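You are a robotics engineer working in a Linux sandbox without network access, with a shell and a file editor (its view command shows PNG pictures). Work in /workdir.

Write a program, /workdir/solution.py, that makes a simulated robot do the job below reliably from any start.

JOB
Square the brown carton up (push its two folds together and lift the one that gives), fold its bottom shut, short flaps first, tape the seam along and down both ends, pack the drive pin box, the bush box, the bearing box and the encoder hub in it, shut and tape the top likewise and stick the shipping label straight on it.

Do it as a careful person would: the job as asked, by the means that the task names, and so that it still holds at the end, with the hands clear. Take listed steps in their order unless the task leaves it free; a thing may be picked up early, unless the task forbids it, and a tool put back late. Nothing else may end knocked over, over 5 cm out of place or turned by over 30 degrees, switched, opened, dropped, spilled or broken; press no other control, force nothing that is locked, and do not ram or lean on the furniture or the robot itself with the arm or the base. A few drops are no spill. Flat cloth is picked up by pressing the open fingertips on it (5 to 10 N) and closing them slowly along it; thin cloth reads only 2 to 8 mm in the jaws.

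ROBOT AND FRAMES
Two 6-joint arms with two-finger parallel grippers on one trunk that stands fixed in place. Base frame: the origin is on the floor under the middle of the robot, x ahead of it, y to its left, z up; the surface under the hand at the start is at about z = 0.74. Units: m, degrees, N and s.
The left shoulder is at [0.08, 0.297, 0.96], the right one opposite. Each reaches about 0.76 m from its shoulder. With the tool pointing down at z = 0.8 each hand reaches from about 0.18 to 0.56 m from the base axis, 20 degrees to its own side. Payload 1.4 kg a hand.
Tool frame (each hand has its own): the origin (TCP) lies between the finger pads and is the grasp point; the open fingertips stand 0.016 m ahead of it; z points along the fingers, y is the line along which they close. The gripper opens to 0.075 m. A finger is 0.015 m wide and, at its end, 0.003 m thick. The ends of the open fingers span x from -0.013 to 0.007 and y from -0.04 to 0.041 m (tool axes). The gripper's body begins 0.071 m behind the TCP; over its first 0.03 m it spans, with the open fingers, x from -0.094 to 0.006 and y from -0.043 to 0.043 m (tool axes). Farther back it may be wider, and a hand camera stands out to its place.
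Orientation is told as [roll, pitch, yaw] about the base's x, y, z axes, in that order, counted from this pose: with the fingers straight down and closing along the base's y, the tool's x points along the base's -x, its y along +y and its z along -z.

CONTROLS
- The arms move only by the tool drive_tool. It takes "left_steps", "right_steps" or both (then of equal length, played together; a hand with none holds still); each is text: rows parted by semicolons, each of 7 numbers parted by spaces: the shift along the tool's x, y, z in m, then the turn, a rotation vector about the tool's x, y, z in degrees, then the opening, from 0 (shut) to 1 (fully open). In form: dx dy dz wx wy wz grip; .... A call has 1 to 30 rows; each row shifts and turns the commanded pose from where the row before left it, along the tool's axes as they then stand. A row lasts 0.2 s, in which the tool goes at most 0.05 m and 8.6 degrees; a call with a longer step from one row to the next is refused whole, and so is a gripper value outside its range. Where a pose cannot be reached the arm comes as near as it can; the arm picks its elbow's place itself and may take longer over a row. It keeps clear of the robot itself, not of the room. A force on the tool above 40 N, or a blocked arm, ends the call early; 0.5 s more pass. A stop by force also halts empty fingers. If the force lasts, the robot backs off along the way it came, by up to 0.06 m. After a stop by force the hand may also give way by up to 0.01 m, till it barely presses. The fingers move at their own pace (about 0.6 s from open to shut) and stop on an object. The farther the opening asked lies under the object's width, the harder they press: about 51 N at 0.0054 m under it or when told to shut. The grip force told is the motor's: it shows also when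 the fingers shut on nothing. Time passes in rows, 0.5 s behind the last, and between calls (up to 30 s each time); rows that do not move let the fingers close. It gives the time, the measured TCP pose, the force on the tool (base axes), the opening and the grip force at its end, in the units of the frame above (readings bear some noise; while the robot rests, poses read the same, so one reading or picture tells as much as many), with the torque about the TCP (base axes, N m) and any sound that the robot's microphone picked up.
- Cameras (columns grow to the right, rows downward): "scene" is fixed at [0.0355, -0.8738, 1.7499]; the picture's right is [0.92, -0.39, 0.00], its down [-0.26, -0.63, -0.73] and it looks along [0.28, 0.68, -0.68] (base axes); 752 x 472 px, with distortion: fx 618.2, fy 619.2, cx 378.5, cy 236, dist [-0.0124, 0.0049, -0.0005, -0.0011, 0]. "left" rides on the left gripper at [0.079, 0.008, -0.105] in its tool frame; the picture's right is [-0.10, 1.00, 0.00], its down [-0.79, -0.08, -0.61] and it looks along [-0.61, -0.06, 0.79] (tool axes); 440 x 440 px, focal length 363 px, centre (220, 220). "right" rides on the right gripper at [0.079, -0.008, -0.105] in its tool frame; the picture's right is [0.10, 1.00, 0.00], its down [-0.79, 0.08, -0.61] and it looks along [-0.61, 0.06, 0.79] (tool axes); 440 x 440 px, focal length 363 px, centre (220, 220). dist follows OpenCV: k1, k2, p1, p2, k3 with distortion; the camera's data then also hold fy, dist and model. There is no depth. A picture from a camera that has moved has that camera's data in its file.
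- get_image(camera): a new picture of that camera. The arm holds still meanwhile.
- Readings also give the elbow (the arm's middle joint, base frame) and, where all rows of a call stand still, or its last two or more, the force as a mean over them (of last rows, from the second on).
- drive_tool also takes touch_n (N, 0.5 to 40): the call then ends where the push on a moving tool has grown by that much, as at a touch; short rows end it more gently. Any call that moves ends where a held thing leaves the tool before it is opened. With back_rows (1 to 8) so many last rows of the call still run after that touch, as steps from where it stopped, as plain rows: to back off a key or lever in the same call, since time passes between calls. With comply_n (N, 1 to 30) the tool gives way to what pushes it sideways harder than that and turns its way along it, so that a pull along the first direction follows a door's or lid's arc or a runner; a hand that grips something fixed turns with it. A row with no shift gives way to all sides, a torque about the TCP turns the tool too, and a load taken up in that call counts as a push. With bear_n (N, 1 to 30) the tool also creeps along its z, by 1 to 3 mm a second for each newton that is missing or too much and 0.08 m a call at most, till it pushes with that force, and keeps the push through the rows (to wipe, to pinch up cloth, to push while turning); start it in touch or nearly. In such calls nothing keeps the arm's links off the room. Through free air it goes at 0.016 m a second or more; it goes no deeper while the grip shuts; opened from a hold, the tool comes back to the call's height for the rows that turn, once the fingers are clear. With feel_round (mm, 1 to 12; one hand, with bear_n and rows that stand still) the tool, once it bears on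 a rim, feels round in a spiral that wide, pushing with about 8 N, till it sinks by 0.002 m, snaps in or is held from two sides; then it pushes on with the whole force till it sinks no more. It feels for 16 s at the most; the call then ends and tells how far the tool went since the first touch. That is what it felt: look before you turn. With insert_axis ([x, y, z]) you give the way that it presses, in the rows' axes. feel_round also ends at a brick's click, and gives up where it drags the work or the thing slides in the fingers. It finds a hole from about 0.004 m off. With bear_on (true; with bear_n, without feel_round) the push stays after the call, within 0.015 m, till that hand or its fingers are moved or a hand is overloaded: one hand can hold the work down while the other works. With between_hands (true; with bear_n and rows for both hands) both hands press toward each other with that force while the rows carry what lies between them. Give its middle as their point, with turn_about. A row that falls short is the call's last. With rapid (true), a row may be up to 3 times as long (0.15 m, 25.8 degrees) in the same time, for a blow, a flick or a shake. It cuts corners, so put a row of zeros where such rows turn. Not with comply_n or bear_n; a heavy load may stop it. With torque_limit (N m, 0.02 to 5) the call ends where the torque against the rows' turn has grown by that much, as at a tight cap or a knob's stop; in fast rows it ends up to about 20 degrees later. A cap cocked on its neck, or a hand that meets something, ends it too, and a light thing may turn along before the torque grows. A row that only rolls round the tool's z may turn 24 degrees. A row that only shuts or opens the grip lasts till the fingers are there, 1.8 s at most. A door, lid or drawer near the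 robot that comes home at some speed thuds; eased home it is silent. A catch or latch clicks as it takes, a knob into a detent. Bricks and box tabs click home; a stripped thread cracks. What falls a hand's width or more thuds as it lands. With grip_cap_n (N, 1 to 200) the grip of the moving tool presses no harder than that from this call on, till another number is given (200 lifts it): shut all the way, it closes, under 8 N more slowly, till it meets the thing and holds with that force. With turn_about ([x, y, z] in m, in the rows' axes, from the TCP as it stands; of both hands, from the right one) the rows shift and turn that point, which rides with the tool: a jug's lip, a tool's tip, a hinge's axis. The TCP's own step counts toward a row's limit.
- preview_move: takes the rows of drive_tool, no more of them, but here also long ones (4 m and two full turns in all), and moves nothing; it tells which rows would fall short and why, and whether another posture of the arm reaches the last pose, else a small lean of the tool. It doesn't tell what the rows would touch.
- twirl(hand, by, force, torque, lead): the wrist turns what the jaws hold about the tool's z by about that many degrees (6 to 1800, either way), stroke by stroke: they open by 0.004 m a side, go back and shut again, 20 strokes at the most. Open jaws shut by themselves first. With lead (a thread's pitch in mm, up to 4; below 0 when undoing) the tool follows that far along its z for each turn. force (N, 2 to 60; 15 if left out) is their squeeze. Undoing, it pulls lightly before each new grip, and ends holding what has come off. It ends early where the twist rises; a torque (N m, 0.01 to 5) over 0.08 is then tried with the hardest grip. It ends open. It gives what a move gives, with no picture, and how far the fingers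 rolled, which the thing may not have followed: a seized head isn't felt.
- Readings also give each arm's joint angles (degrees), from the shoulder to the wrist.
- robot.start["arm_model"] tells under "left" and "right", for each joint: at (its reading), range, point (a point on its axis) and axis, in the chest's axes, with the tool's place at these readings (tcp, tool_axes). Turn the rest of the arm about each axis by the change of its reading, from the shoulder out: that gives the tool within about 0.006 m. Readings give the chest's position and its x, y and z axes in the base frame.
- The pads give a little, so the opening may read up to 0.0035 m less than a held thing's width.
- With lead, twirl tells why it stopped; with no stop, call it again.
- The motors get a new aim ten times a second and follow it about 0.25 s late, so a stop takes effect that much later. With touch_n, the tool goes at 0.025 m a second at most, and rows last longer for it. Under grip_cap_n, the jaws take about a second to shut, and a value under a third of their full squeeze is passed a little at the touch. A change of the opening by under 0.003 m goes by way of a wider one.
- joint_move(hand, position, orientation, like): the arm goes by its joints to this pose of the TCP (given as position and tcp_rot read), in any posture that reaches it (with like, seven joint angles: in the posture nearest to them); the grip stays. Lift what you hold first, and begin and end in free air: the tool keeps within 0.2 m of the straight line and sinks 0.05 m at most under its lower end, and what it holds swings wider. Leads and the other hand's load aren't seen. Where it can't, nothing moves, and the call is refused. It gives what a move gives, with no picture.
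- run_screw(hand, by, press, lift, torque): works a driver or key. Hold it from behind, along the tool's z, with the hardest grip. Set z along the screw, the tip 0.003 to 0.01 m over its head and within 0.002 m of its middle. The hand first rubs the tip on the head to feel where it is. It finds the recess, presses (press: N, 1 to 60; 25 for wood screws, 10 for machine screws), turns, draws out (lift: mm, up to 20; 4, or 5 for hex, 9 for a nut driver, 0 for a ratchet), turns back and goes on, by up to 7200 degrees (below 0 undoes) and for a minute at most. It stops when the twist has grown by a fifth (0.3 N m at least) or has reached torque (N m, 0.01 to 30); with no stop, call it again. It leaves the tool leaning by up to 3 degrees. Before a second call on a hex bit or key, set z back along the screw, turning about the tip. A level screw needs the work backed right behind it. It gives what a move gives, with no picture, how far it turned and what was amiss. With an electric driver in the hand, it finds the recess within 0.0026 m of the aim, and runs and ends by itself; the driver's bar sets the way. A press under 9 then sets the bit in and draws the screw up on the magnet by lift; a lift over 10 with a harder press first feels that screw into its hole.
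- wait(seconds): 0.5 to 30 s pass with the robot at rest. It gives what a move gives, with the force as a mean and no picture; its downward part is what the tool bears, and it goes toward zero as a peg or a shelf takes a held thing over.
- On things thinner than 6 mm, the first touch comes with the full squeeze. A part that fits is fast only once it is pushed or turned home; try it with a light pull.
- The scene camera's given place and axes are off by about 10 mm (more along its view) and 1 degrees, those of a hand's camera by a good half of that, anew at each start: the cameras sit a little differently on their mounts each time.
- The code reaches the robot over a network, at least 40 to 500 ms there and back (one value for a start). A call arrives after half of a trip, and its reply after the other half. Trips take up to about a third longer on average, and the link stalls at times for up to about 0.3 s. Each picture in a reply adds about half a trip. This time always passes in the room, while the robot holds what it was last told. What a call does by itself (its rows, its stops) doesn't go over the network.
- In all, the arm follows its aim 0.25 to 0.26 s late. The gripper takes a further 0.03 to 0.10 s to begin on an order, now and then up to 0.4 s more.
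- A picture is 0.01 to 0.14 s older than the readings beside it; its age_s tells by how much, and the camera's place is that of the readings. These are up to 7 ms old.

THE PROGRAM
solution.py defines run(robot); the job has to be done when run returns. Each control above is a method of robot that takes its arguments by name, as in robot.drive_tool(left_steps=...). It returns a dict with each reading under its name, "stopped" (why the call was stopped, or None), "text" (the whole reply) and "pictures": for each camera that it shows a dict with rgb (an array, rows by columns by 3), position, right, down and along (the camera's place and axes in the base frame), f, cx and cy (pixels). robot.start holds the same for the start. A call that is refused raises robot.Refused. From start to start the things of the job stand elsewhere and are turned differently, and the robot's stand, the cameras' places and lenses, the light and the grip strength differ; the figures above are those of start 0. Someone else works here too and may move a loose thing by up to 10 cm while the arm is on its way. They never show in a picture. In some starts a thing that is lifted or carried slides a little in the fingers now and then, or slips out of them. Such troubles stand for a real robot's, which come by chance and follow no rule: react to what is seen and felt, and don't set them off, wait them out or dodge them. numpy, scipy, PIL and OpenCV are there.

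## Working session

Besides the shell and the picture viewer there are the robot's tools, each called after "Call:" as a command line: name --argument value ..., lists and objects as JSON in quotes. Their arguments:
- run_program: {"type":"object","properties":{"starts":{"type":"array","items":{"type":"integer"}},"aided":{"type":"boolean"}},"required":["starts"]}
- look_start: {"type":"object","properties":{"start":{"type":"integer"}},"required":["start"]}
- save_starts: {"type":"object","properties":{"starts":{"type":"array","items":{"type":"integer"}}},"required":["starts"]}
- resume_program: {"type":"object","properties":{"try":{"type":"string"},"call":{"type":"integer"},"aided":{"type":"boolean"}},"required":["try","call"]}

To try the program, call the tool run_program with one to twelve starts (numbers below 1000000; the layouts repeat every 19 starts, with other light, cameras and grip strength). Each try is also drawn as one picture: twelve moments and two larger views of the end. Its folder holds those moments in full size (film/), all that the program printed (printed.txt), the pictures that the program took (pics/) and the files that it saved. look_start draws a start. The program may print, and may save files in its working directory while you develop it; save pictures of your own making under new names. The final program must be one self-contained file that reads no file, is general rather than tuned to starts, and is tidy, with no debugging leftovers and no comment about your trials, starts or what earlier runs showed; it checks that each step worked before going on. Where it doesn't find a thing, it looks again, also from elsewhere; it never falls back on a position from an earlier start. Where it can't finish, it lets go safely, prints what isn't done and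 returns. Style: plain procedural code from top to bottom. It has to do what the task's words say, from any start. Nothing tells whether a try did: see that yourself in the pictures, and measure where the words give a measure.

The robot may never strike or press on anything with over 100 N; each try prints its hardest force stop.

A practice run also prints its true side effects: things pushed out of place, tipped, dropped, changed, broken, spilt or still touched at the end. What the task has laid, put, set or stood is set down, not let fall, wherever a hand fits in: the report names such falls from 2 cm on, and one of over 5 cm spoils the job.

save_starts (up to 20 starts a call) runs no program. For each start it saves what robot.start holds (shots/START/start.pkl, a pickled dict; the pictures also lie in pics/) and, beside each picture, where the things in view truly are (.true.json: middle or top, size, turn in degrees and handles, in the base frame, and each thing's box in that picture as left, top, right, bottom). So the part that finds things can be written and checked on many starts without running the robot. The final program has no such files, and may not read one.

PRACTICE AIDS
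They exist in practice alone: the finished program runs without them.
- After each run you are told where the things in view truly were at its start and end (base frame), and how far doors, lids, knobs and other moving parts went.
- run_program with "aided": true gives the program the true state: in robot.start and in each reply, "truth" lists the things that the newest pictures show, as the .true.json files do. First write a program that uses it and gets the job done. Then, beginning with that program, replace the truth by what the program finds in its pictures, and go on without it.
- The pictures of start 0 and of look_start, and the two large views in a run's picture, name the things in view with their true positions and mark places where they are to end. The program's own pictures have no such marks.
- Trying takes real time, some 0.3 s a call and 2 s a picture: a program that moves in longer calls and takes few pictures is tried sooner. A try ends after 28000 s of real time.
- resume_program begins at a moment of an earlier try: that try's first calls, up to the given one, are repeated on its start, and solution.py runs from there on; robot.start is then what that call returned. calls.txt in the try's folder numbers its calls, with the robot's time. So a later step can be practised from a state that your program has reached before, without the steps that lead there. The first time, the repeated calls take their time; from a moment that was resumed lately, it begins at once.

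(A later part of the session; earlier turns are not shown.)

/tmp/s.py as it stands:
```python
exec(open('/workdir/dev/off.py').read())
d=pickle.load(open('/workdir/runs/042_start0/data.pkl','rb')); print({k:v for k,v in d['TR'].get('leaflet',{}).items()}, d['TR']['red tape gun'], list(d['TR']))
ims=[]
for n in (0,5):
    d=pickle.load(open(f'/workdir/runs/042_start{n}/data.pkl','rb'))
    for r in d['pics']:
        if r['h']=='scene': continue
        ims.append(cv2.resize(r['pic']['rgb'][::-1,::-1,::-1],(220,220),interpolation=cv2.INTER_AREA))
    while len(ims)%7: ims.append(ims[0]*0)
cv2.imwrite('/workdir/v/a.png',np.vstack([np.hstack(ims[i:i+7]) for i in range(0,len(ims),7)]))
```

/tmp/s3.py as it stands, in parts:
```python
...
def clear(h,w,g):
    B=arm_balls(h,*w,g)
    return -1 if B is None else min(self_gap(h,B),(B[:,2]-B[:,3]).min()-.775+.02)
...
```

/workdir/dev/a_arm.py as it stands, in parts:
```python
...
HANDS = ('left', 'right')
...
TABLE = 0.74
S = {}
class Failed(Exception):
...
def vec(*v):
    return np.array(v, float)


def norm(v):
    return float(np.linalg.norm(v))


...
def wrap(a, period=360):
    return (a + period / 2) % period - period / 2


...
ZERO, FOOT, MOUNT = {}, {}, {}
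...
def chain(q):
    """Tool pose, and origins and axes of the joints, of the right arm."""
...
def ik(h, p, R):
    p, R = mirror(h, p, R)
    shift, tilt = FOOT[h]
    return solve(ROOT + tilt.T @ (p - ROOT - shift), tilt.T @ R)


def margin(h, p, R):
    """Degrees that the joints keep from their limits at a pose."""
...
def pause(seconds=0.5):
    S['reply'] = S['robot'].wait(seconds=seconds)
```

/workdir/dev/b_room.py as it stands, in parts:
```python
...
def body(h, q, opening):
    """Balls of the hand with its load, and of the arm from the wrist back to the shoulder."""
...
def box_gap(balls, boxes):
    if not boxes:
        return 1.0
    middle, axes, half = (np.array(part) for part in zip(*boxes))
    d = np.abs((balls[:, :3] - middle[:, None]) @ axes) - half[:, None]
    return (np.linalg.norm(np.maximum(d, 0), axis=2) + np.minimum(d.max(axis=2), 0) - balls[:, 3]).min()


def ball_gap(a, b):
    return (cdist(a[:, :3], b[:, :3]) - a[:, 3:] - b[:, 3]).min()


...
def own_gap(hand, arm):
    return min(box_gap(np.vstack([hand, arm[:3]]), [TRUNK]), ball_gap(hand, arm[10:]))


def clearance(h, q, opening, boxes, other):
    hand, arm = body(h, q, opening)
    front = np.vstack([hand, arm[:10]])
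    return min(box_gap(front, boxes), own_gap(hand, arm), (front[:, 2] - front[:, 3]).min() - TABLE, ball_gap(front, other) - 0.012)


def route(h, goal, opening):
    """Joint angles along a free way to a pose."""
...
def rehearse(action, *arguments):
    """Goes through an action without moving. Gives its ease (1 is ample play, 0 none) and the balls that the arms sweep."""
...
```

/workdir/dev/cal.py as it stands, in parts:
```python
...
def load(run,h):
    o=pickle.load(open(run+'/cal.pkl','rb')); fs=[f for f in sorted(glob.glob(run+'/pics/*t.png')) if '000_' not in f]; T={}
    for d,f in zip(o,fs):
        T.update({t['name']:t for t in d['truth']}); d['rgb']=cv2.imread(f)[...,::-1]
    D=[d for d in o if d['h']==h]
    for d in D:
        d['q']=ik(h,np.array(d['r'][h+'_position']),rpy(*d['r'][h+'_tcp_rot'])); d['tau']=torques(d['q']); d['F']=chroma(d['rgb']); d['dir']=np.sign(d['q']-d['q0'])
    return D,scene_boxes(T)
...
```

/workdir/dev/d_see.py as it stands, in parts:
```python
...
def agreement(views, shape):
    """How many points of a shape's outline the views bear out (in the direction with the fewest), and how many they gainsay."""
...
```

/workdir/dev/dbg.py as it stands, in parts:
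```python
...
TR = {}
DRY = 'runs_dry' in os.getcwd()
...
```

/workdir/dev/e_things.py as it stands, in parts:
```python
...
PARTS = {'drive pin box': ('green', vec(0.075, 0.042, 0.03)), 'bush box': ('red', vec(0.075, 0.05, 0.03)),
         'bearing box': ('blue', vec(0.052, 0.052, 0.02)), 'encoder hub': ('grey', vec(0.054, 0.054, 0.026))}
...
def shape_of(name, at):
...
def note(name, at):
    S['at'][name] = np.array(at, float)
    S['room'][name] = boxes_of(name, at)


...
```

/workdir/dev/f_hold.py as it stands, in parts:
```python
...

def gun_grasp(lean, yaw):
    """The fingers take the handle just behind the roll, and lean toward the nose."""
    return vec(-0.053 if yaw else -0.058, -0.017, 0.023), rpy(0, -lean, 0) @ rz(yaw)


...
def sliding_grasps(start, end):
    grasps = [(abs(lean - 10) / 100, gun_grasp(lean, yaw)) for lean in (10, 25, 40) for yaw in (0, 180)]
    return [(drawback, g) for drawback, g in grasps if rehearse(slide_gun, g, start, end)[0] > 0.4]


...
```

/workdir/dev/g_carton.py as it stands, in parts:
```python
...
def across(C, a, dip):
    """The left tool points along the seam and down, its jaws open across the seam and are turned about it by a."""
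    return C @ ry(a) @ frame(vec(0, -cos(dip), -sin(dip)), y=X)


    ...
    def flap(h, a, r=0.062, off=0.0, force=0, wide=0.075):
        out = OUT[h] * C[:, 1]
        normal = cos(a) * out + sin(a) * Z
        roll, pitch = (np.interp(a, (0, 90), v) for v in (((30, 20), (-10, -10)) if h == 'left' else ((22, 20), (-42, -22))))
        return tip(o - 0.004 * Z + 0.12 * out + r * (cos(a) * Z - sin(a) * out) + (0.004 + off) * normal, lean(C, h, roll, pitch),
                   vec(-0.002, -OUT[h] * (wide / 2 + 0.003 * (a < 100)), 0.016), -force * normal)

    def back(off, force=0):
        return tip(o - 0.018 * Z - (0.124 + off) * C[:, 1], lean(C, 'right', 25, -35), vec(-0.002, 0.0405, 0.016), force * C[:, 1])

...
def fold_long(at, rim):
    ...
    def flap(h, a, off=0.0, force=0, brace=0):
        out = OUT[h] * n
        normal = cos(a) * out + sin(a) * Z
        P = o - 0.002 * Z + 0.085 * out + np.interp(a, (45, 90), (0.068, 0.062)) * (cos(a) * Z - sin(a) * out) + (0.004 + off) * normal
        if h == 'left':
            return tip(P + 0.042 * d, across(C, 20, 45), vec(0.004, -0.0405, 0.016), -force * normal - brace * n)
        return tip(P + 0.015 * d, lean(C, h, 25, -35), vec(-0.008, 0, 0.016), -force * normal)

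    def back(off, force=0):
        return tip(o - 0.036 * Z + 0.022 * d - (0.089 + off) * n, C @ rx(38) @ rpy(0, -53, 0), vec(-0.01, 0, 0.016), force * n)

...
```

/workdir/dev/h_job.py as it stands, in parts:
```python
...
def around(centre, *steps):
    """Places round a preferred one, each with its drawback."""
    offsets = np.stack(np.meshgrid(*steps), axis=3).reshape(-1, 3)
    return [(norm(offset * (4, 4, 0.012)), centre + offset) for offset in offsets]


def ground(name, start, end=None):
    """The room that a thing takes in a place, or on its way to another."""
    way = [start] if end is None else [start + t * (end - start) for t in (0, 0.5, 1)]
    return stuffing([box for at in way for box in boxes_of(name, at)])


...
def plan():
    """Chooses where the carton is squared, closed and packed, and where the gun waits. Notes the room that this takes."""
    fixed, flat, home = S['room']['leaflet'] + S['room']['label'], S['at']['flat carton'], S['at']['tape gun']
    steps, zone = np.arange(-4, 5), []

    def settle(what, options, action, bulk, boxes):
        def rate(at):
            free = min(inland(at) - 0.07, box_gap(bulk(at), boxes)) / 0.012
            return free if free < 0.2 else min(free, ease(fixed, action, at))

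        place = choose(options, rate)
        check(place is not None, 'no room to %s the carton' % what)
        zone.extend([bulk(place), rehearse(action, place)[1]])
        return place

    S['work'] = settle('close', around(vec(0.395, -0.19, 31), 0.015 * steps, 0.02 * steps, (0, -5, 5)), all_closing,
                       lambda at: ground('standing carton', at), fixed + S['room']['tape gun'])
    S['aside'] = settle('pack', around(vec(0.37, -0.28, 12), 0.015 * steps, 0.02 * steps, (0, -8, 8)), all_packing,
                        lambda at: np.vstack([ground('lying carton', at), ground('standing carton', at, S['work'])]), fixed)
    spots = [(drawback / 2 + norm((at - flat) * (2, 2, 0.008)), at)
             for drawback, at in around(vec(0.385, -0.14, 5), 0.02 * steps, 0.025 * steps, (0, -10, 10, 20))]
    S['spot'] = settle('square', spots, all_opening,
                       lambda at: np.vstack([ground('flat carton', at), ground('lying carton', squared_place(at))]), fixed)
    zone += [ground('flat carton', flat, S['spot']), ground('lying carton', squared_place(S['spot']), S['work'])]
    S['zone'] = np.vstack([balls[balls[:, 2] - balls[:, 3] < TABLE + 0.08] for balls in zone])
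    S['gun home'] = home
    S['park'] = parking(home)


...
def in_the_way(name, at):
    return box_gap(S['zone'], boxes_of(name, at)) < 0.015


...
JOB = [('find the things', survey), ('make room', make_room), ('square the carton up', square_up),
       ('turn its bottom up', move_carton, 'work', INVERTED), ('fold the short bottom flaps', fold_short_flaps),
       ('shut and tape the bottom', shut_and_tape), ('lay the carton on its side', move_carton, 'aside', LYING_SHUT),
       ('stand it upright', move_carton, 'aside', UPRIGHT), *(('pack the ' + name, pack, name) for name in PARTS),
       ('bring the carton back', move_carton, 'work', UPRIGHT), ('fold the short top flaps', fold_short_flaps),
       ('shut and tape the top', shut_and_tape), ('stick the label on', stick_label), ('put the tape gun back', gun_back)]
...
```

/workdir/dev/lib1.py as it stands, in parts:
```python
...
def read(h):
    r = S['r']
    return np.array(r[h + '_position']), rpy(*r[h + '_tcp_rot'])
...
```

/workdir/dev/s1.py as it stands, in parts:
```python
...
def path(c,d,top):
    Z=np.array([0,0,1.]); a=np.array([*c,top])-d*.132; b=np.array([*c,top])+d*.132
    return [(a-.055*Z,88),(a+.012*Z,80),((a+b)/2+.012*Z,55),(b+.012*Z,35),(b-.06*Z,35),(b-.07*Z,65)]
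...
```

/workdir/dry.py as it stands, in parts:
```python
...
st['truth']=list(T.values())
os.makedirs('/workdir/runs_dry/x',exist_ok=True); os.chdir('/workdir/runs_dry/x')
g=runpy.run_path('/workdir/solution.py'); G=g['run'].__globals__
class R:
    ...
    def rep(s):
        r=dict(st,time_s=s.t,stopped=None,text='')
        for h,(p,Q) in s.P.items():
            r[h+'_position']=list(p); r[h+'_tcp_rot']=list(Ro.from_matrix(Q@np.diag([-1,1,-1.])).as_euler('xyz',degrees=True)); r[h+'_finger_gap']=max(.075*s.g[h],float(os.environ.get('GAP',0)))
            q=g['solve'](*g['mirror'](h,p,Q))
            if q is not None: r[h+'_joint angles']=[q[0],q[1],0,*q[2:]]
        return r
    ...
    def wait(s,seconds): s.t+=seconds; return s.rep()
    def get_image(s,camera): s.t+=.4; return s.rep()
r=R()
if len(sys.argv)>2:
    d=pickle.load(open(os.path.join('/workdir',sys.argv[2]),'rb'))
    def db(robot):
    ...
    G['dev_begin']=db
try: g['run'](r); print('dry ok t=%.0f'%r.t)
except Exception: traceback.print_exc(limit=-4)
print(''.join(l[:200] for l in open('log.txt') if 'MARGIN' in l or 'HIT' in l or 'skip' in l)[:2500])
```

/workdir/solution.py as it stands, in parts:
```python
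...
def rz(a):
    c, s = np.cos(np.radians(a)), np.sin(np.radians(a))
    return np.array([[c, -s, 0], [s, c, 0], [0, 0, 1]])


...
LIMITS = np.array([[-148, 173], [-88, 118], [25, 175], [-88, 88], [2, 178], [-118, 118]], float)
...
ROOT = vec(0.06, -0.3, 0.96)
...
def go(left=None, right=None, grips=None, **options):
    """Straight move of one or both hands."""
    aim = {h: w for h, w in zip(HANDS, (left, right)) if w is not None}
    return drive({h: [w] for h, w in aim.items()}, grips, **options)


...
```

```bash
cd /workdir; sed -i 's/def gun_grasp(lean, yaw):/def gun_grasp(pitch, yaw):/; s/rpy(0, -lean, 0) @ rz(yaw)/rpy(0, -pitch, 0) @ rz(yaw)/; s/(abs(lean - 10) \/ 100, gun_grasp(lean, yaw)) for lean in/(abs(pitch - 10) \/ 100, gun_grasp(pitch, yaw)) for pitch in/' dev/f_hold.py
cat > dev/dbg2.py <<'P'
import builtins, pickle, threading, os, time, glob, traceback
np.set_printoptions(precision=3, suppress=True, linewidth=200)
LOG = open('log.txt', 'w'); DRY = 'runs_dry' in os.getcwd(); TR = {}; NEW = {}; VIEWS = []
def print(*a, **k):
    builtins.print(*a, **k, file=LOG, flush=True)
WATCH = 3600
def _dog():
    t0 = time.time()
    while time.time() - t0 < WATCH: threading.Event().wait(2)
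    print('WATCHDOG'); os._exit(3)
threading.Thread(target=_dog, daemon=True).start()
class Tap:
    def __init__(s, robot): s.r = robot; s.n = 0; s.start = robot.start; s.Refused = robot.Refused
    def __getattr__(s, k):
        f = getattr(s.r, k)
        def g(*a, **kw):
            s.n += 1; r = f(*a, **kw)
            if k == 'get_image':
                NEW.clear(); NEW.update({t['name'].replace('brown carton ', ''): t for t in r.get('truth') or []}); TR.update(NEW)
            ex = [l for l in r['text'].split('\n') if l and not l.startswith(('stops so far', 'left_', 'right_', 'chest', 'time_s', 'left joints', 'right joints'))]
            if ex and k != 'get_image': print('  >> call', s.n, where(), ' | '.join(ex)[:160])
            return r
        return g
def where():
    return [f.name + ':%d' % f.lineno for f in traceback.extract_stack() if f.name not in ('drive', 'go', 'both', 'check_clear', 'g', 'where', 'travel', 'roll', 'look', 'grip', 'pause', '<lambda>') and 'solution' in f.filename][-1]
def angles():
    f = lambda n: '%.0f' % (TR[n]['now'] + 0.0) if n in TR else '?'
    return 'wall %s bot %s top %s' % (f('left wall'), *(','.join(f(w + ' %s flap' % e) for w in ('left', 'right', 'front', 'back')) for e in ('bottom', 'top')))
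def scene(tag=''):
    if not DRY and S['rehearsal'] is None: S['robot'].get_image(camera='scene'); print('   scene', tag, angles())
def check_clear(paths, grips):
    worst = {}
    for k in range(len(list(paths.values())[0])):
        Q = {h: ik(h, *(paths[h][k] if h in paths else S['goal'][h])[:2]) for h in HANDS}
        if any(q is None for q in Q.values()): continue
        B = {h: body(h, Q[h], (grips or {}).get(h, S['grip'][h])) for h in HANDS}; A = {h: np.vstack(B[h]) for h in HANDS}
        g = {'arms': ball_gap(A['left'], A['right']) - 0.012}
        for h in paths:
            g[h + ' self'] = own_gap(*B[h]) - 0.003
            g[h + ' table'] = (A[h][:, 2] - A[h][:, 3]).min() - TABLE + 0.005
            for n, boxes in S['room'].items():
                if 'carton' not in n: g[h + ' ' + n] = box_gap(A[h], boxes)
        for n, v in g.items():
            if v < worst.get(n, 0): worst[n] = v
    if worst: print('HIT', where(), {n: int(v * 1000) for n, v in worst.items()})
_drive = drive
def drive(paths, *a, **k):
    if S['rehearsal'] is None:
        for h, ps in paths.items():
            m = [margin(h, *p[:2]) for p in ps]
            if min(m) < 3: print('MARGIN', where(), h, ik(h, *ps[int(np.argmin(m))][:2]))
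        if DRY: check_clear(paths, a[0] if a else k.get('grips'))
    _drive(paths, *a, **k)
_look = look
def look(h):
    if DRY: return None
    v = _look(h); v['n'] = len(VIEWS); VIEWS.append(1); os.makedirs('views', exist_ok=True)
    pickle.dump((dict({k: v[k] for k in ('hand', 'rgb', 'f', 'centre', 'gap', 'joints', 'n')}, truth=dict(NEW), t=S['reply']['time_s'], at=where()), state()), open('views/%03d.pkl' % v['n'], 'wb'))
    return v
def state():
    return dict(S={k: v for k, v in S.items() if k not in ('robot', 'zone', 'reply')}, ZERO=ZERO, FOOT=FOOT, MOUNT=MOUNT)
def true_place(name):
    k, a = {'flat carton': ('brown carton', 90), 'carton': ('brown carton', 90), 'tape gun': ('red tape gun', 0), 'label': ('shipping label', 90)}.get(name, (name, 0))
    if k not in TR: return None
    c = TR[k]['centre']
    if name == 'carton' and 'left wall' in TR and 'right wall' in TR: c = (np.array(TR['left wall']['centre']) + TR['right wall']['centre']) / 2
    return vec(c[0], c[1], TR[k]['yaw'] + a)
_locate = locate
def locate(name, views):
    if DRY: return True
    before = S['at'].get(name); ok = _locate(name, views); at = S['at'].get(name); t = true_place(name)
    if before is not None:
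        print('   see', name, [v['n'] for v in views][:6], 'ok' if ok else 'NO', at[:3], 'moved (%.0f,%.0f,%.0f)' % tuple((at - before)[:3] * (1000, 1000, 1)), '' if t is None else 'err (%.0f,%.0f,%.0f)' % (*(at[:2] - t[:2]) * 1000, wrap(at[2] - t[2], 90) * ('hub' not in name)),
              '%d/%d' % agreement(views, shape_of(name, at)), *((at[3:].round().astype(int).tolist(), angles()) if name == 'carton' else ()))
    return ok
_check = check
def check(holds, trouble):
    if DRY and not trouble.startswith('no ') and 'cannot' not in trouble: return
    _check(holds, trouble)
_plan = plan
def plan():
    t = time.process_time(); _plan(); print('PLAN %.0fs' % (time.process_time() - t), *('%s %s' % (k, S[k]) for k in ('work', 'aside', 'spot', 'park')), 'flat', S['at']['flat carton'], 'clear', [n for n in PARTS if in_the_way(n, S['at'][n])])
if DRY:
    def survey():
        th, S['table top'] = pickle.load(open('/workdir/v/lay%s.pkl' % os.environ['LAY'], 'rb')); S['at'] = {}
        for k, v in th.items(): note(k, v)
    JOB[0] = ('find', survey)
_attempt = attempt
def attempt(step, *a, **k):
    top = any(step is j[1] and tuple(a) == tuple(j[2:]) for j in JOB) and 'hands' not in k
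    if top and S.get('skip', 0) > 0: S['skip'] -= 1; return
    print('==', step.__name__, *a, 't%.0f cpu%.0f call %d' % (S['reply']['time_s'], time.process_time(), S['robot'].n))
    if DRY: k['tries'] = 1
    r = _attempt(step, *a, **k)
    if top and not DRY:
        S['done'] = S.get('done', 0) + 1; scene(); pause()
        pickle.dump(dict(state(), zone=S.get('zone'), TR=TR, n=S['robot'].n, t=S['reply']['time_s'], p=S['reply']['right_position']), open('ck_%02d.pkl' % S['done'], 'wb')); print('   ck', S['done'], 'call', S['robot'].n)
    if top and S.get('done', 0) >= STOP: raise Failed('stop')
    return r
STOP = 99
_begin = begin
def begin(robot):
    _begin(Tap(robot))
    if robot.start['time_s'] > 0.01:
        ds = [(pickle.load(open(f, 'rb')), f) for f in sorted(glob.glob('../*/ck_[0-9]*.pkl'), key=os.path.getmtime, reverse=True)]
        d, f = min(ds, key=lambda d: round(abs(d[0]['t'] - robot.start['time_s']) + 100 * norm(np.subtract(d[0]['p'], robot.start['right_position'])), 2))
        S.update(d['S'], zone=d['zone'], skip=d['S']['done']); TR.update(d['TR']); ZERO.update(d['ZERO']); FOOT.update(d['FOOT']); MOUNT.update(d['MOUNT']); S['robot'].n = d['n']; print('RESUME', f, d['t'], robot.start['time_s'])
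_run = run
def run(robot):
    try: _run(robot)
    except Exception: print(traceback.format_exc(limit=-5))
    print('END t%.0f cpu%.0f' % (S['reply']['time_s'], time.process_time()))
P
cat > B <<'P'
#!/bin/bash
cd /workdir; ./mk.sh dev/a_arm.py dev/b_room.py dev/d_see.py dev/e_things.py dev/f_hold.py dev/g_carton.py dev/h_job.py "$@"
P
chmod +x B
python3 - <<'P'
s=open('/workdir/dry.py').read()
s=s.replace("os.makedirs('/workdir/runs_dry/x',exist_ok=True); os.chdir('/workdir/runs_dry/x')","os.environ['LAY']=str(n%19); os.makedirs(f'/workdir/runs_dry/x{n}',exist_ok=True); os.chdir(f'/workdir/runs_dry/x{n}')")
s=s.replace("max(.075*s.g[h],float(os.environ.get('GAP',0)))",".075*s.g[h]")
s=s[:s.index("try: g['run'](r)")]+"""g['run'](r)
print(n,''.join(l[:230] for l in open('log.txt') if not l.startswith('==') or len(sys.argv)>2)[:2500])
"""
a=s.index("if len(sys.argv)>2:\n    d=pickle"); b=s.index("g['run'](r)\nprint")
s=s[:a]+s[b:]
open('/workdir/dry.py','w').write(s)
P
./B dev/dbg2.py; time ./D 16 v
```

```text
16 == survey t0 cpu1 call 0
== make_room t0 cpu1 call 0
PLAN 19s work [ 0.425 -0.13  36.   ] aside [ 0.37 -0.28 12.  ] spot [ 0.365 -0.115  5.   ] park [ 0.35 -0.62 35.  ] flat [ 0.375 -0.115  0.   ] clear ['bearing box']
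== clear_away drive pin box t4 cpu19 call 1
== clear_away bush box t4 cpu19 call 1
== clear_away encoder hub t4 cpu19 call 1
== clear_away bearing box t4 cpu19 call 1
== shift_gun [ 0.35 -0.62 35.  ] t28 cpu19 call 16
== square_up t46 cpu20 call 28
== move_carton work 180 t105 cpu20 call 46
== fold_short_flaps t173 cpu21 call 62
MARGIN fold_short:1298 left [-142.486  -32.699  100.671 -133.348  151.062 -100.661]
MARGIN fold_short:1298 right [-178.523    4.021   48.769  -94.405   51.405  107.765]
== shut_and_tape t249 cpu22 call 83
== fetch_gun t302 cpu23 call 99
== move_carton aside 270 t411 cpu24 call 143
MARGIN look_at:904 right [ 172.21   -22.155   74.801 -135.147  101.126   68.   ]
== move_carton aside 360 t465 cpu24 call 156
== pack drive pin box t529 cpu25 call 171
== pack bush box t601 cpu26 call 204
== pack bearing box t684 cpu27 call 238
== pack encoder hub t762 cpu27 call 271
== move_carton work 360 t837 cpu28 call 304
== fold_short_flaps t886 cpu29 call 317
== shut_and_tape t950 cpu30 call 336
== fetch_gun t1002 cpu30 call 352
== stick_label t1112 cpu31 call 396
HIT peel_label:1418 {'left label': -9}
== gun_back t1193 cpu32 call 420
END t1220 cpu32

real	0m31.881s
user	0m31.487s
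sys	0m0.276s
```

```bash
cd /workdir; python3 - <<'P'
s=open('dev/b_room.py').read()
s=s.replace("""    front = np.vstack([hand, arm[:10]])
    return min(box_gap(front, boxes), own_gap(hand, arm), (front[:, 2] - front[:, 3]).min() - TABLE, ball_gap(front, other) - 0.012)
""","""    front = np.vstack([hand, arm[:10]])
    stretch = (chain(q)[2][4] - ROOT) @ rz(q[0])[:, 0]
    return min(box_gap(front, boxes), own_gap(hand, arm), (front[:, 2] - front[:, 3]).min() - TABLE,
               ball_gap(front, other) - 0.012, stretch - 0.06)
""")
open('dev/b_room.py','w').write(s)
P
./B dev/dbg2.py
cat > dev/off2.py <<'P'
import os,sys,pickle,traceback,time
os.makedirs('/workdir/runs_dry/t',exist_ok=True); os.chdir('/workdir/runs_dry/t')
for f in ('a_arm','b_room','d_see','e_things','f_hold','g_carton','h_job','vz'): exec(compile(open('/workdir/dev/%s.py'%f).read(),f,'exec'))
np.set_printoptions(precision=3, suppress=True, linewidth=200)
class _R: start=pickle.load(open('/workdir/shots/16/start.pkl','rb'))
def lay(n):
    begin(_R); th,S['table top']=pickle.load(open('/workdir/v/lay%d.pkl'%n,'rb')); S['at']={}
    for k,v in th.items(): note(k,v)
def why(action,*a,boxes=None,k=5):
    global imagine
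    old=imagine; out=[]
    def im(paths,grips):
        loc=[f.name+':%d'%f.lineno for f in traceback.extract_stack() if f.filename in('g_carton','f_hold') and f.name not in('roll','<lambda>','dabs')]
        for h,path in paths.items():
            for w in path:
                q=ik(h,*w[:2]); fr=margin(h,*w[:2])
                if q is None: out.append((-9,loc[-1:],h,'unreach')); continue
                hand,arm=body(h,q,grips[h]); j=np.argmin(np.minimum(q-LIMITS[:,0],LIMITS[:,1]-q))
                out.append((round(fr/10,2),loc[-1:],h,'J%d=%.0f z%.2f'%(j+1,q[j],w[0][2]))); out.append((round(own_gap(hand,arm)/.012,2),loc[-1:],h,'self'))
                for n in boxes or ('leaflet','label'): out.append((round(box_gap(np.vstack([hand,arm[:10]]),S['room'][n])/.012,2),loc[-1:],h,n))
            S['goal'][h], S['grip'][h] = path[-1][:2], grips[h]
    imagine=im; rehearse(action,*a); imagine=old; seen=set(); r=[]
    for o in sorted(out,key=lambda o:o[0]):
        key=(str(o[1]),o[2],o[3][:2])
        if key not in seen and o[0]<1: seen.add(key); r.append('%s %s %s %s'%(o[0],o[1][0] if o[1] else '',o[2][0],o[3]))
    return ' | '.join(r[:k])
P
cat > dev/t1.py <<'P'
exec(open('/workdir/dev/off2.py').read())
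lay(16)
for at in [(.395,-.19,31),(.41,-.19,31),(.395,-.16,31),(.395,-.22,31),(.38,-.19,31),(.395,-.19,36),(.425,-.13,36)]:
    print(at,why(all_closing,vec(*at),k=7))
P
OMP_NUM_THREADS=1 timeout 200 python3 dev/t1.py; grep -n "" dev/g_carton.py | sed -n '100,200p' | cut -c1-110 | grep -E "go\(|drive|roll\(|travel|both"
```

```text
(0.395, -0.19, 31) 0.07 run_tape:214 r self | 0.18 run_tape:215 r self | 0.44 fold_long:160 r self | 0.44 fold_long:163 r self
(0.41, -0.19, 31) -9 fold_long:160 l unreach
(0.395, -0.16, 31) 0.07 run_tape:214 r self | 0.18 run_tape:215 r self | 0.44 fold_long:160 r self | 0.44 fold_long:163 r self | 0.53 fold_long:160 r J3=170 z0.81 | 0.53 fold_long:163 r J3=170 z0.81 | 0.76 fold_long:161 r J3=167 z0.81
(0.395, -0.22, 31) -9 fold_long:160 l unreach | 0.07 run_tape:214 r self | 0.18 run_tape:215 r self | 0.44 fold_long:160 r self | 0.44 fold_long:163 r self | 0.57 fold_short:133 r J4=82 z1.00 | 0.61 fold_short:123 r J4=82 z0.91
(0.38, -0.19, 31) -0.9 run_tape:214 r self | -0.81 fold_long:160 r self | -0.81 fold_long:163 r self | -0.64 run_tape:215 r self | 0.62 fold_long:161 r self | 0.85 fold_long:160 r J3=167 z0.81 | 0.85 fold_long:163 r J3=167 z0.81
(0.395, -0.19, 36) -0.8 run_tape:214 r self | -0.57 run_tape:215 r self | 0.43 fold_short:123 r J4=84 z0.91 | 0.48 fold_short:133 r J4=83 z1.00 | 0.76 fold_short:129 r J4=80 z0.98 | 0.87 fold_long:159 r J4=79 z0.93
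(0.425, -0.13, 36) 0.99 fold_short:123 r J4=78 z0.91
121:            drive({h: [flap(h, a, 0.05, 0, 2, wide)]}, {h: wide / 0.075}, step=0.006, hold=1)
123:    travel(flap('left', 0, 0.055, 0.05), back(0.05), opening=1)
124:    go(flap('left', -20, off=0.01), back(0.02))
126:    drive({'left': [flap('left', a, force=need(a)) for a in angles] + [flap('left', 135, 0.055, force=6)],
129:    drive({'right': [back(0.02), flap('right', -20, off=0.01)]}, step=0.025)
130:    drive({'right': [flap('right', a, force=need(a)) for a in angles] + [flap('right', 135, 0.055, force=6
132:    both(lambda h: [flap(h, 135, 0.05)], grips={h: 1 for h in HANDS}, step=0.008)
133:    both(lambda h: [flap(h, 100), flap(h, 60), flap(h, 0, 0.075, 0.02)], step=0.025)
137:    """Folds the far flap and then the near one; in the end the left hand holds both down."""
159:    travel(shifted(flap('left', 0, 0.03), 0.11 * d), shifted(back(0.03), 0.04 * Z - 0.2 * d), opening=1)
160:    go(flap('left', 0, 0.025), back(0.02))
161:    drive({'left': [flap('left', a, 0, need(a) + 8 * (a > 85)) for a in angles], 'right': [back(0, need(a)
163:    go(right=back(0.02))
164:    go(right=flap('right', 0, 0.025), grips={'right': 0}, step=0.025)
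165:    drive({'right': [flap('right', a, 0, need(a) + 4 * (a > 85)) for a in angles],
168:    go(left=straddle(0.06, 0.01, 4), step=0.008, swing=4)
169:    go(left=straddle(0.03, 0.008, 4), step=0.01)
170:    go(left=straddle(0, 0.008, 2), grips={'left': 0.6}, step=0.01)
171:    go(left=straddle(0, 0.002, 16), step=0.006)
172:    drive({'right': [flap('right', 90, 0.03), shifted(flap('right', 90, 0.07), -0.08 * d)]})
186:    def roll(step, *points):
187:        drive({'right': [gun(*p) for p in points]}, step=step, swing=3)
196:    travel(right=gun(-0.2, -0.02, 86))
197:    go(right=gun(-0.155, -0.06, 86), step=0.02)
198:    roll(0.006, (-0.136, -0.06, 86, 6))
199:    roll(0.008, (-0.136, -0.012, 86, 6), (-0.136, 0, 86, 4))
200:    roll(0.005, (-0.133, 0.01, 86, 2), (-0.122, 0.015, 86, 0.5, 1), (-0.116, 0.014, 85, 0, 5), (-0.105, 0.
```

```bash
cd /workdir; cat > dev/t2.py <<'P'
exec(open('/workdir/dev/off2.py').read())
lay(16); out={}
xs=np.arange(.385,.46,.01); ys=np.arange(-.25,-.10,.02)
for yaw in map(int,sys.argv[1:]):
    print('yaw',yaw,'x=',xs)
    for y in ys:
        row=[]
        for x in xs:
            m,b=rehearse(all_closing,vec(x,y,yaw)); row.append(m); out[round(x,3),round(y,3),yaw]=(m,b[b[:,0]+b[:,3]>.44].astype(np.float32))
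        print('%.2f'%y,' '.join('%4.1f'%v if v>-1 else '   .' for v in row))
pickle.dump(out,open('/workdir/v/work%s.pkl'%sys.argv[1],'wb'))
P
OMP_NUM_THREADS=1 timeout 400 python3 dev/t2.py 26 31 > v/o1.txt & OMP_NUM_THREADS=1 timeout 400 python3 dev/t2.py 36 41; wait; cat v/o1.txt
cat > dev/t3.py <<'P'
exec(open('/workdir/dev/off2.py').read())
W={**pickle.load(open('/workdir/v/work26.pkl','rb')),**pickle.load(open('/workdir/v/work36.pkl','rb'))}
for n in range(19):
    lay(n); fixed=S['room']['leaflet']+S['room']['label']; r=[]
    for at,(m,b) in W.items():
        if m>0.05: r.append((round(min(m,box_gap(b,fixed)/.012,box_gap(ground('standing carton',vec(*at)),fixed+S['room']['tape gun'])/.012),2),at))
    r.sort(reverse=True); print(n,[(float(a),*map(float,b)) for a,b in r[:3]], why(all_closing,vec(*r[0][1]),k=3) if r[0][0]<.8 else '')
P
OMP_NUM_THREADS=1 timeout 400 python3 dev/t3.py
```

```text
yaw 36 x= [0.385 0.395 0.405 0.415 0.425 0.435 0.445 0.455]
-0.25    .    .    .    .    .    .    .    .
-0.23    .    .    .    .    .    .    .    .
-0.21 -1.0    .    .    .    .    .    .    .
-0.19 -1.0 -0.8 -0.1    .    .    .    .    .
-0.17 -1.0 -0.8 -0.1  0.3    .    .    .    .
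-0.15 -1.0 -0.8 -0.1  0.6  0.5    .    .    .
-0.13 -1.0 -0.8 -0.1  0.6  1.0  0.6    .    .
-0.11 -1.0 -0.8 -0.1  0.6  1.0  1.0  0.4    .
yaw 41 x= [0.385 0.395 0.405 0.415 0.425 0.435 0.445 0.455]
-0.25    .    .    .    .    .    .    .    .
-0.23    .    .    .    .    .    .    .    .
-0.21    .    .    .    .    .    .    .    .
-0.19    .    .    .    .    .    .    .    .
-0.17 -1.0    .    .    .    .    .    .    .
-0.15 -1.0 -1.0    .    .    .    .    .    .
-0.13 -1.0 -1.0 -0.8    .    .    .    .    .
-0.11 -1.0 -1.0 -0.8 -0.2    .    .    .    .
yaw 26 x= [0.385 0.395 0.405 0.415 0.425 0.435 0.445 0.455]
-0.25    .    .    .    .    .    .    .    .
-0.23    .    .    .    .    .    .    .    .
-0.21    .    .    .    .    .    .    .    .
-0.19    .    .    .    .    .    .    .    .
-0.17    .    .    .    .    .    .    .    .
-0.15    .    .    .    .    .    .    .    .
-0.13    .    .    .    .    .    .    .    .
-0.11    .    .    .    .    .    .    .    .
yaw 31 x= [0.385 0.395 0.405 0.415 0.425 0.435 0.445 0.455]
-0.25    .    .    .    .    .    .    .    .
-0.23    .    .    .    .    .    .    .    .
-0.21 -0.6    .    .    .    .    .    .    .
-0.19 -0.6  0.1    .    .    .    .    .    .
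-0.17 -0.6  0.1  0.9    .    .    .    .    .
-0.15 -0.6  0.1  0.6  0.8    .    .    .    .
-0.13    .  0.1  0.4  0.7  0.4    .    .    .
-0.11    .  0.1  0.4  0.6  0.8    .    .    .
0 [(0.86, 0.425, -0.13, 36.0), (0.86, 0.405, -0.17, 31.0), (0.85, 0.425, -0.11, 36.0)] 
1 [(0.86, 0.405, -0.17, 31.0), (0.75, 0.415, -0.15, 31.0), (0.74, 0.425, -0.13, 36.0)] 
2 [(1.0, 0.435, -0.11, 36.0), (1.0, 0.425, -0.11, 36.0), (0.99, 0.425, -0.13, 36.0)] 
3 [(1.0, 0.435, -0.11, 36.0), (1.0, 0.425, -0.11, 36.0), (0.99, 0.425, -0.13, 36.0)] 
4 [(1.0, 0.435, -0.11, 36.0), (1.0, 0.425, -0.11, 36.0), (0.99, 0.425, -0.13, 36.0)] 
5 [(0.99, 0.425, -0.13, 36.0), (0.86, 0.405, -0.17, 31.0), (0.75, 0.415, -0.15, 31.0)] 
6 [(0.86, 0.405, -0.17, 31.0), (0.75, 0.415, -0.15, 31.0), (0.64, 0.415, -0.15, 36.0)] 
7 [(0.27, 0.405, -0.17, 31.0), (0.13, 0.395, -0.11, 31.0), (0.07, 0.395, -0.13, 31.0)] 0.86 run_tape:214 r self | 0.88 fold_long:160 r J3=166 z0.81 | 0.88 fold_long:163 r J3=166 z0.81
8 [(1.0, 0.425, -0.11, 36.0), (0.99, 0.425, -0.13, 36.0), (0.86, 0.405, -0.17, 31.0)] 
9 [(1.0, 0.435, -0.11, 36.0), (1.0, 0.425, -0.11, 36.0), (0.99, 0.425, -0.13, 36.0)] 
10 [(0.99, 0.425, -0.13, 36.0), (0.86, 0.405, -0.17, 31.0), (0.75, 0.415, -0.15, 31.0)] 
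11 [(1.0, 0.435, -0.11, 36.0), (1.0, 0.425, -0.11, 36.0), (0.99, 0.425, -0.13, 36.0)] 
12 [(0.86, 0.405, -0.17, 31.0), (0.75, 0.415, -0.15, 31.0), (0.61, 0.405, -0.15, 31.0)] 
13 [(1.0, 0.435, -0.11, 36.0), (1.0, 0.425, -0.11, 36.0), (0.99, 0.425, -0.13, 36.0)] 
14 [(1.0, 0.435, -0.11, 36.0), (1.0, 0.425, -0.11, 36.0), (0.99, 0.425, -0.13, 36.0)] 
15 [(0.86, 0.405, -0.17, 31.0), (0.61, 0.405, -0.15, 31.0), (0.32, 0.415, -0.17, 36.0)] 
16 [(1.0, 0.435, -0.11, 36.0), (1.0, 0.425, -0.11, 36.0), (0.99, 0.425, -0.13, 36.0)] 
17 [(1.0, 0.435, -0.11, 36.0), (1.0, 0.425, -0.11, 36.0), (0.99, 0.425, -0.13, 36.0)] 
18 [(0.86, 0.405, -0.17, 31.0), (0.75, 0.415, -0.15, 31.0), (0.61, 0.405, -0.15, 31.0)] 
```

```bash
cd /workdir; python3 - <<'P'
s=open('dev/g_carton.py').read()
s=s.replace("return tip(P + 0.042 * d, across(C, 20, 45), vec","return tip(P + 0.042 * d, across(C, min(20, a / 2), 45), vec")
open('dev/g_carton.py','w').write(s)
P
OMP_NUM_THREADS=1 timeout 400 python3 dev/t2.py 28 31 > v/o1.txt & OMP_NUM_THREADS=1 timeout 400 python3 dev/t2.py 34 ; wait; cat v/o1.txt
cat > dev/t1.py <<'P'
exec(open('/workdir/dev/off2.py').read())
lay(16)
for at in [(.415,-.19,26),(.415,-.19,31),(.425,-.19,31),(.415,-.22,31),(.415,-.14,31),(.435,-.17,31)]:
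    print(at,why(all_closing,vec(*at),k=6))
P
OMP_NUM_THREADS=1 timeout 200 python3 dev/t1.py
```

```text
yaw 34 x= [0.385 0.395 0.405 0.415 0.425 0.435 0.445 0.455]
-0.25    .    .    .    .    .    .    .    .
-0.23    .    .    .    .    .    .    .    .
-0.21 -1.0 -0.5    .    .    .    .    .    .
-0.19 -1.0 -0.5  0.2  0.3    .    .    .    .
-0.17 -1.0 -0.5  0.2  0.8  0.5    .    .    .
-0.15 -1.0 -0.5  0.2  1.0  1.0  0.6    .    .
-0.13 -1.0 -0.5  0.2  1.0  1.0  1.0  0.7    .
-0.11 -0.8 -0.4  0.2  0.9  1.0  1.0  1.0  0.5
yaw 28 x= [0.385 0.395 0.405 0.415 0.425 0.435 0.445 0.455]
-0.25    .    .    .    .    .    .    .    .
-0.23    .    .    .    .    .    .    .    .
-0.21 -0.9 -0.1    .    .    .    .    .    .
-0.19 -0.9 -0.1  0.8    .    .    .    .    .
-0.17 -0.9 -0.1  0.5  0.7    .    .    .    .
-0.15    . -0.1  0.3  0.5  0.7    .    .    .
-0.13    .    .  0.2  0.4  0.6  0.8    .    .
-0.11    .    .  0.1  0.4  0.6  0.8  0.9    .
yaw 31 x= [0.385 0.395 0.405 0.415 0.425 0.435 0.445 0.455]
-0.25    .    .    .    .    .    .    .    .
-0.23 -0.6  0.1    .    .    .    .    .    .
-0.21 -0.6  0.1  0.7    .    .    .    .    .
-0.19 -0.6  0.1  0.9  0.9    .    .    .    .
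-0.17 -0.6  0.1  0.9  1.0  1.0  0.3    .    .
-0.15 -0.6  0.1  0.6  0.8  1.0  1.0  0.4    .
-0.13    .  0.1  0.4  0.7  0.9  1.0  1.0  0.3
-0.11    .  0.1  0.4  0.6  0.8  1.0  1.0  1.0
(0.415, -0.19, 26) -9 fold_long:160 l unreach | 0.26 fold_long:161 l J3=28 z1.00 | 0.71 fold_long:160 r J3=168 z0.81 | 0.71 fold_long:163 r J3=168 z0.81 | 0.95 fold_long:161 r J3=165 z0.81
(0.415, -0.19, 31) 0.93 fold_short:123 r J4=79 z0.91
(0.425, -0.19, 31) -0.01 fold_long:160 l J3=25 z1.01 | 0.66 fold_short:123 r J4=81 z0.91 | 0.9 fold_short:133 r J4=79 z1.00
(0.415, -0.22, 31) -9 fold_long:160 l unreach | 0.06 fold_short:123 r J4=87 z0.91 | 0.1 fold_long:161 l J3=26 z1.01 | 0.3 fold_short:133 r J4=85 z1.00 | 0.58 fold_short:129 r J4=82 z0.98 | 0.97 fold_long:159 r J4=78 z0.93
(0.415, -0.14, 31) 0.74 fold_long:160 r J3=168 z0.81 | 0.74 fold_long:163 r J3=168 z0.81
(0.435, -0.17, 31) 0.3 fold_long:160 l J3=28 z1.01 | 0.9 fold_short:123 r J4=79 z0.91
```

```bash
cd /workdir; python3 - <<'P'
s=open('dev/g_carton.py').read()
s=s.replace("return tip(P + 0.042 * d, across(C, min(20, a / 2), 45), vec(0.004, -0.0405, 0.016), -force * normal - brace * n)",
"R = across(C, min(20, a / 2), min(45, 35 + a / 4))\n            return tip(P + 0.042 * d, R, vec(0.004, -0.0405, 0.016), -force * normal - brace * n)")
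s=s.replace("go(flap('left', 0, 0.025), back(0.02))","go(flap('left', 0, 0.021), back(0.02))")
open('dev/g_carton.py','w').write(s)
P
OMP_NUM_THREADS=1 timeout 400 python3 dev/t2.py 28 > v/o1.txt & OMP_NUM_THREADS=1 timeout 400 python3 dev/t2.py 31 ; wait; cat v/o1.txt; OMP_NUM_THREADS=1 timeout 200 python3 dev/t1.py
```

```text
yaw 31 x= [0.385 0.395 0.405 0.415 0.425 0.435 0.445 0.455]
-0.25    .    .    .    .    .    .    .    .
-0.23 -0.6  0.1  0.1    .    .    .    .    .
-0.21 -0.6  0.1  0.7  0.4  0.0    .    .    .
-0.19 -0.6  0.1  0.9  0.9  0.7  0.3    .    .
-0.17 -0.6  0.1  0.9  1.0  1.0  0.9  0.5    .
-0.15 -0.6  0.1  0.6  0.8  1.0  1.0  1.0  0.7
-0.13    .  0.1  0.4  0.7  0.9  1.0  1.0  1.0
-0.11    .  0.1  0.4  0.6  0.8  1.0  1.0  1.0
yaw 28 x= [0.385 0.395 0.405 0.415 0.425 0.435 0.445 0.455]
-0.25 -0.9 -0.1    .    .    .    .    .    .
-0.23 -0.9 -0.1  0.7    .    .    .    .    .
-0.21 -0.9 -0.1  0.8  1.0    .    .    .    .
-0.19 -0.9 -0.1  0.8  1.0  1.0  0.3    .    .
-0.17 -0.9 -0.1  0.5  0.7  0.9  1.0  0.5    .
-0.15    . -0.1  0.3  0.5  0.7  0.9  1.0  0.1
-0.13    .    .  0.2  0.4  0.6  0.8  1.0  0.6
-0.11    .    .  0.1  0.4  0.6  0.8  1.0  0.9
(0.415, -0.19, 26) 0.71 fold_long:161 r J3=168 z0.81 | 0.71 fold_long:164 r J3=168 z0.81 | 0.95 fold_long:162 r J3=165 z0.81
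(0.415, -0.19, 31) 0.93 fold_short:123 r J4=79 z0.91
(0.425, -0.19, 31) 0.66 fold_short:123 r J4=81 z0.91 | 0.9 fold_short:133 r J4=79 z1.00
(0.415, -0.22, 31) 0.06 fold_short:123 r J4=87 z0.91 | 0.3 fold_short:133 r J4=85 z1.00 | 0.58 fold_short:129 r J4=82 z0.98 | 0.97 fold_long:160 r J4=78 z0.93
(0.415, -0.14, 31) 0.74 fold_long:161 r J3=168 z0.81 | 0.74 fold_long:164 r J3=168 z0.81
(0.435, -0.17, 31) 0.9 fold_short:123 r J4=79 z0.91
```

```bash
cd /workdir; python3 - <<'P'
s=open('dev/h_job.py').read()
s=s.replace("around(vec(0.395, -0.19, 31), 0.015 * steps, 0.02 * steps, (0, -5, 5))","around(vec(0.42, -0.175, 30), 0.007 * steps, 0.015 * steps, (0, -4, 4))")
s=s.replace("(norm(offset * (4, 4, 0.012)), centre + offset)","(norm(offset * (5, 5, 0.02)), centre + offset)")
open('dev/h_job.py','w').write(s)
s=open('dev/dbg2.py').read()
s=s.replace("if 'carton' not in n: g","if 'carton' not in n and not (n == 'label' and 'peel' in where()): g")
open('dev/dbg2.py','w').write(s)
P
./B dev/dbg2.py
cat > DD <<'P'
#!/bin/bash
cd /workdir; echo "$@" | tr ' ' '\n' | xargs -P2 -I{} sh -c './D {} > v/dry{}.txt 2>&1'; for n in "$@"; do grep -v '^END\|^$' v/dry$n.txt | cut -c1-250; done
P
chmod +x DD; time ./DD 0 1 2 3 4 5 6 7 8 9 10 11 12 13 14 15 16 17 18
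```

```text
0 PLAN 1s work [ 0.42  -0.175 30.   ] aside [ 0.37 -0.28 12.  ] spot [ 0.365 -0.115  5.   ] park [ 0.35 -0.62 35.  ] flat [ 0.345 -0.048 19.   ] clear []
HIT run_tape:1386 {'arms': -1}
HIT run_tape:1386 {'arms': -5}
HIT run_tape:1389 {'arms': -13}
HIT run_tape:1390 {'arms': -7}
1 PLAN 8s work [ 0.42  -0.175 30.   ] aside [ 0.37 -0.28 12.  ] spot [ 0.345 -0.14   5.   ] park [ 0.35 -0.62 35.  ] flat [ 0.339 -0.113  4.   ] clear ['encoder hub']
HIT run_tape:1386 {'arms': -1}
HIT run_tape:1386 {'arms': -5}
HIT run_tape:1389 {'arms': -13}
HIT run_tape:1390 {'arms': -7}
2 PLAN 3s work [ 0.42  -0.175 30.   ] aside [ 0.37 -0.28 12.  ] spot [ 0.365 -0.115  5.   ] park [ 0.35 -0.62 35.  ] flat [ 0.375 -0.115  0.   ] clear ['encoder hub']
HIT run_tape:1386 {'arms': -1}
HIT run_tape:1386 {'arms': -5}
HIT run_tape:1389 {'arms': -13}
HIT run_tape:1390 {'arms': -7}
3 PLAN 5s work [ 0.42  -0.175 30.   ] aside [ 0.37 -0.28 12.  ] spot [ 0.405 -0.09   5.   ] park [ 0.38 -0.62 35.  ] flat [ 0.475 -0.065  0.   ] clear ['encoder hub']
HIT reach_down:1082 {'left encoder hub': 0}
HIT run_tape:1386 {'arms': -1}
HIT run_tape:1386 {'arms': -5}
HIT run_tape:1389 {'arms': -13}
HIT run_tape:1390 {'arms': -7}
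pack: the left hand cannot get at the drive pin box
Not done: pack the drive pin box; pack the bush box; pack the bearing box; pack the encoder hub; bring the carton back; fold the short top flaps; shut and tape the top; stick the label on; put the tape gun back
4 PLAN 1s work [ 0.42  -0.175 30.   ] aside [ 0.37 -0.28 12.  ] spot [ 0.365 -0.115  5.   ] park [ 0.35 -0.62 35.  ] flat [ 0.344 -0.111 24.   ] clear []
HIT run_tape:1386 {'arms': -1}
HIT run_tape:1386 {'arms': -5}
HIT run_tape:1389 {'arms': -13}
HIT run_tape:1390 {'arms': -7}
5 PLAN 1s work [ 0.42  -0.175 30.   ] aside [ 0.37 -0.28 12.  ] spot [ 0.345 -0.165 -5.   ] park [ 0.35 -0.62 35.  ] flat [  0.35   -0.175 -12.   ] clear []
MARGIN rest:884 right [24.246 12.542 81.522 85.536 90.193 24.943]
HIT run_tape:1386 {'arms': -1}
HIT run_tape:1386 {'arms': -5}
HIT run_tape:1389 {'arms': -13}
HIT run_tape:1390 {'arms': -7}
6 make room: no room to square the carton
Not done: make room; square the carton up; turn its bottom up; fold the short bottom flaps; shut and tape the bottom; lay the carton on its side; stand it upright; pack the drive pin box; pack the bush box; pack the bearing box; pEND t7 cpu2
7 PLAN 26s work [ 0.406 -0.205 30.   ] aside [ 0.37 -0.28 12.  ] spot [ 0.325 -0.165 -5.   ] park [ 0.35 -0.62 35.  ] flat [  0.335  -0.154 -11.   ] clear []
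square up: the right hand finds no place to look from
Not done: square the carton up; turn its bottom up; fold the short bottom flaps; shut and tape the bottom; lay the carton on its side; stand it upright; pack the drive pin box; pack the bush box; pack the bearing box; pack the encEND t82 cpu28
8 PLAN 1s work [ 0.42  -0.175 30.   ] aside [ 0.37 -0.28 12.  ] spot [ 0.385 -0.165 -5.   ] park [ 0.35 -0.65 35.  ] flat [ 0.405 -0.19   2.   ] clear []
HIT run_tape:1386 {'arms': -1}
HIT run_tape:1386 {'arms': -5}
HIT run_tape:1389 {'arms': -13}
HIT run_tape:1390 {'arms': -7}
9 make room: no room to square the carton
Not done: make room; square the carton up; turn its bottom up; fold the short bottom flaps; shut and tape the bottom; lay the carton on its side; stand it upright; pack the drive pin box; pack the bush box; pack the bearing box; pEND t9 cpu2
10 make room: no room to square the carton
Not done: make room; square the carton up; turn its bottom up; fold the short bottom flaps; shut and tape the bottom; lay the carton on its side; stand it upright; pack the drive pin box; pack the bush box; pack the bearing box; pEND t10 cpu9
11 PLAN 4s work [ 0.42  -0.175 30.   ] aside [ 0.37 -0.28 12.  ] spot [ 0.385 -0.165 -5.   ] park [ 0.35 -0.62 35.  ] flat [ 0.425 -0.165  0.   ] clear ['encoder hub']
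HIT run_tape:1386 {'arms': -1}
HIT run_tape:1386 {'arms': -5}
HIT run_tape:1389 {'arms': -13}
HIT run_tape:1390 {'arms': -7}
12 PLAN 2s work [ 0.42  -0.175 30.   ] aside [ 0.37 -0.28 12.  ] spot [ 0.305 -0.14   5.   ] park [ 0.35 -0.62 35.  ] flat [ 0.286 -0.189  1.   ] clear []
square up: the right hand finds no place to look from
Not done: square the carton up; turn its bottom up; fold the short bottom flaps; shut and tape the bottom; lay the carton on its side; stand it upright; pack the drive pin box; pack the bush box; pack the bearing box; pack the encEND t84 cpu4
13 make room: no room to square the carton
Not done: make room; square the carton up; turn its bottom up; fold the short bottom flaps; shut and tape the bottom; lay the carton on its side; stand it upright; pack the drive pin box; pack the bush box; pack the bearing box; pEND t8 cpu2
14 make room: no room to square the carton
Not done: make room; square the carton up; turn its bottom up; fold the short bottom flaps; shut and tape the bottom; lay the carton on its side; stand it upright; pack the drive pin box; pack the bush box; pack the bearing box; pEND t8 cpu2
15 make room: no room to square the carton
Not done: make room; square the carton up; turn its bottom up; fold the short bottom flaps; shut and tape the bottom; lay the carton on its side; stand it upright; pack the drive pin box; pack the bush box; pack the bearing box; pEND t8 cpu4
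16 PLAN 3s work [ 0.42  -0.175 30.   ] aside [ 0.37 -0.28 12.  ] spot [ 0.365 -0.115  5.   ] park [ 0.35 -0.62 35.  ] flat [ 0.375 -0.115  0.   ] clear ['bearing box']
HIT run_tape:1386 {'arms': -1}
HIT run_tape:1386 {'arms': -5}
HIT run_tape:1389 {'arms': -13}
HIT run_tape:1390 {'arms': -7}
17 PLAN 1s work [ 0.42  -0.175 30.   ] aside [ 0.37 -0.28 12.  ] spot [ 0.365 -0.115  5.   ] park [ 0.35 -0.62 35.  ] flat [ 0.411 -0.102  4.   ] clear []
HIT run_tape:1386 {'arms': -1}
HIT run_tape:1386 {'arms': -5}
HIT run_tape:1389 {'arms': -13}
HIT run_tape:1390 {'arms': -7}
18 make room: no room to square the carton
Not done: make room; square the carton up; turn its bottom up; fold the short bottom flaps; shut and tape the bottom; lay the carton on its side; stand it upright; pack the drive pin box; pack the bush box; pack the bearing box; pEND t9 cpu2
real	2m2.320s
user	3m55.356s
sys	0m2.215s
```

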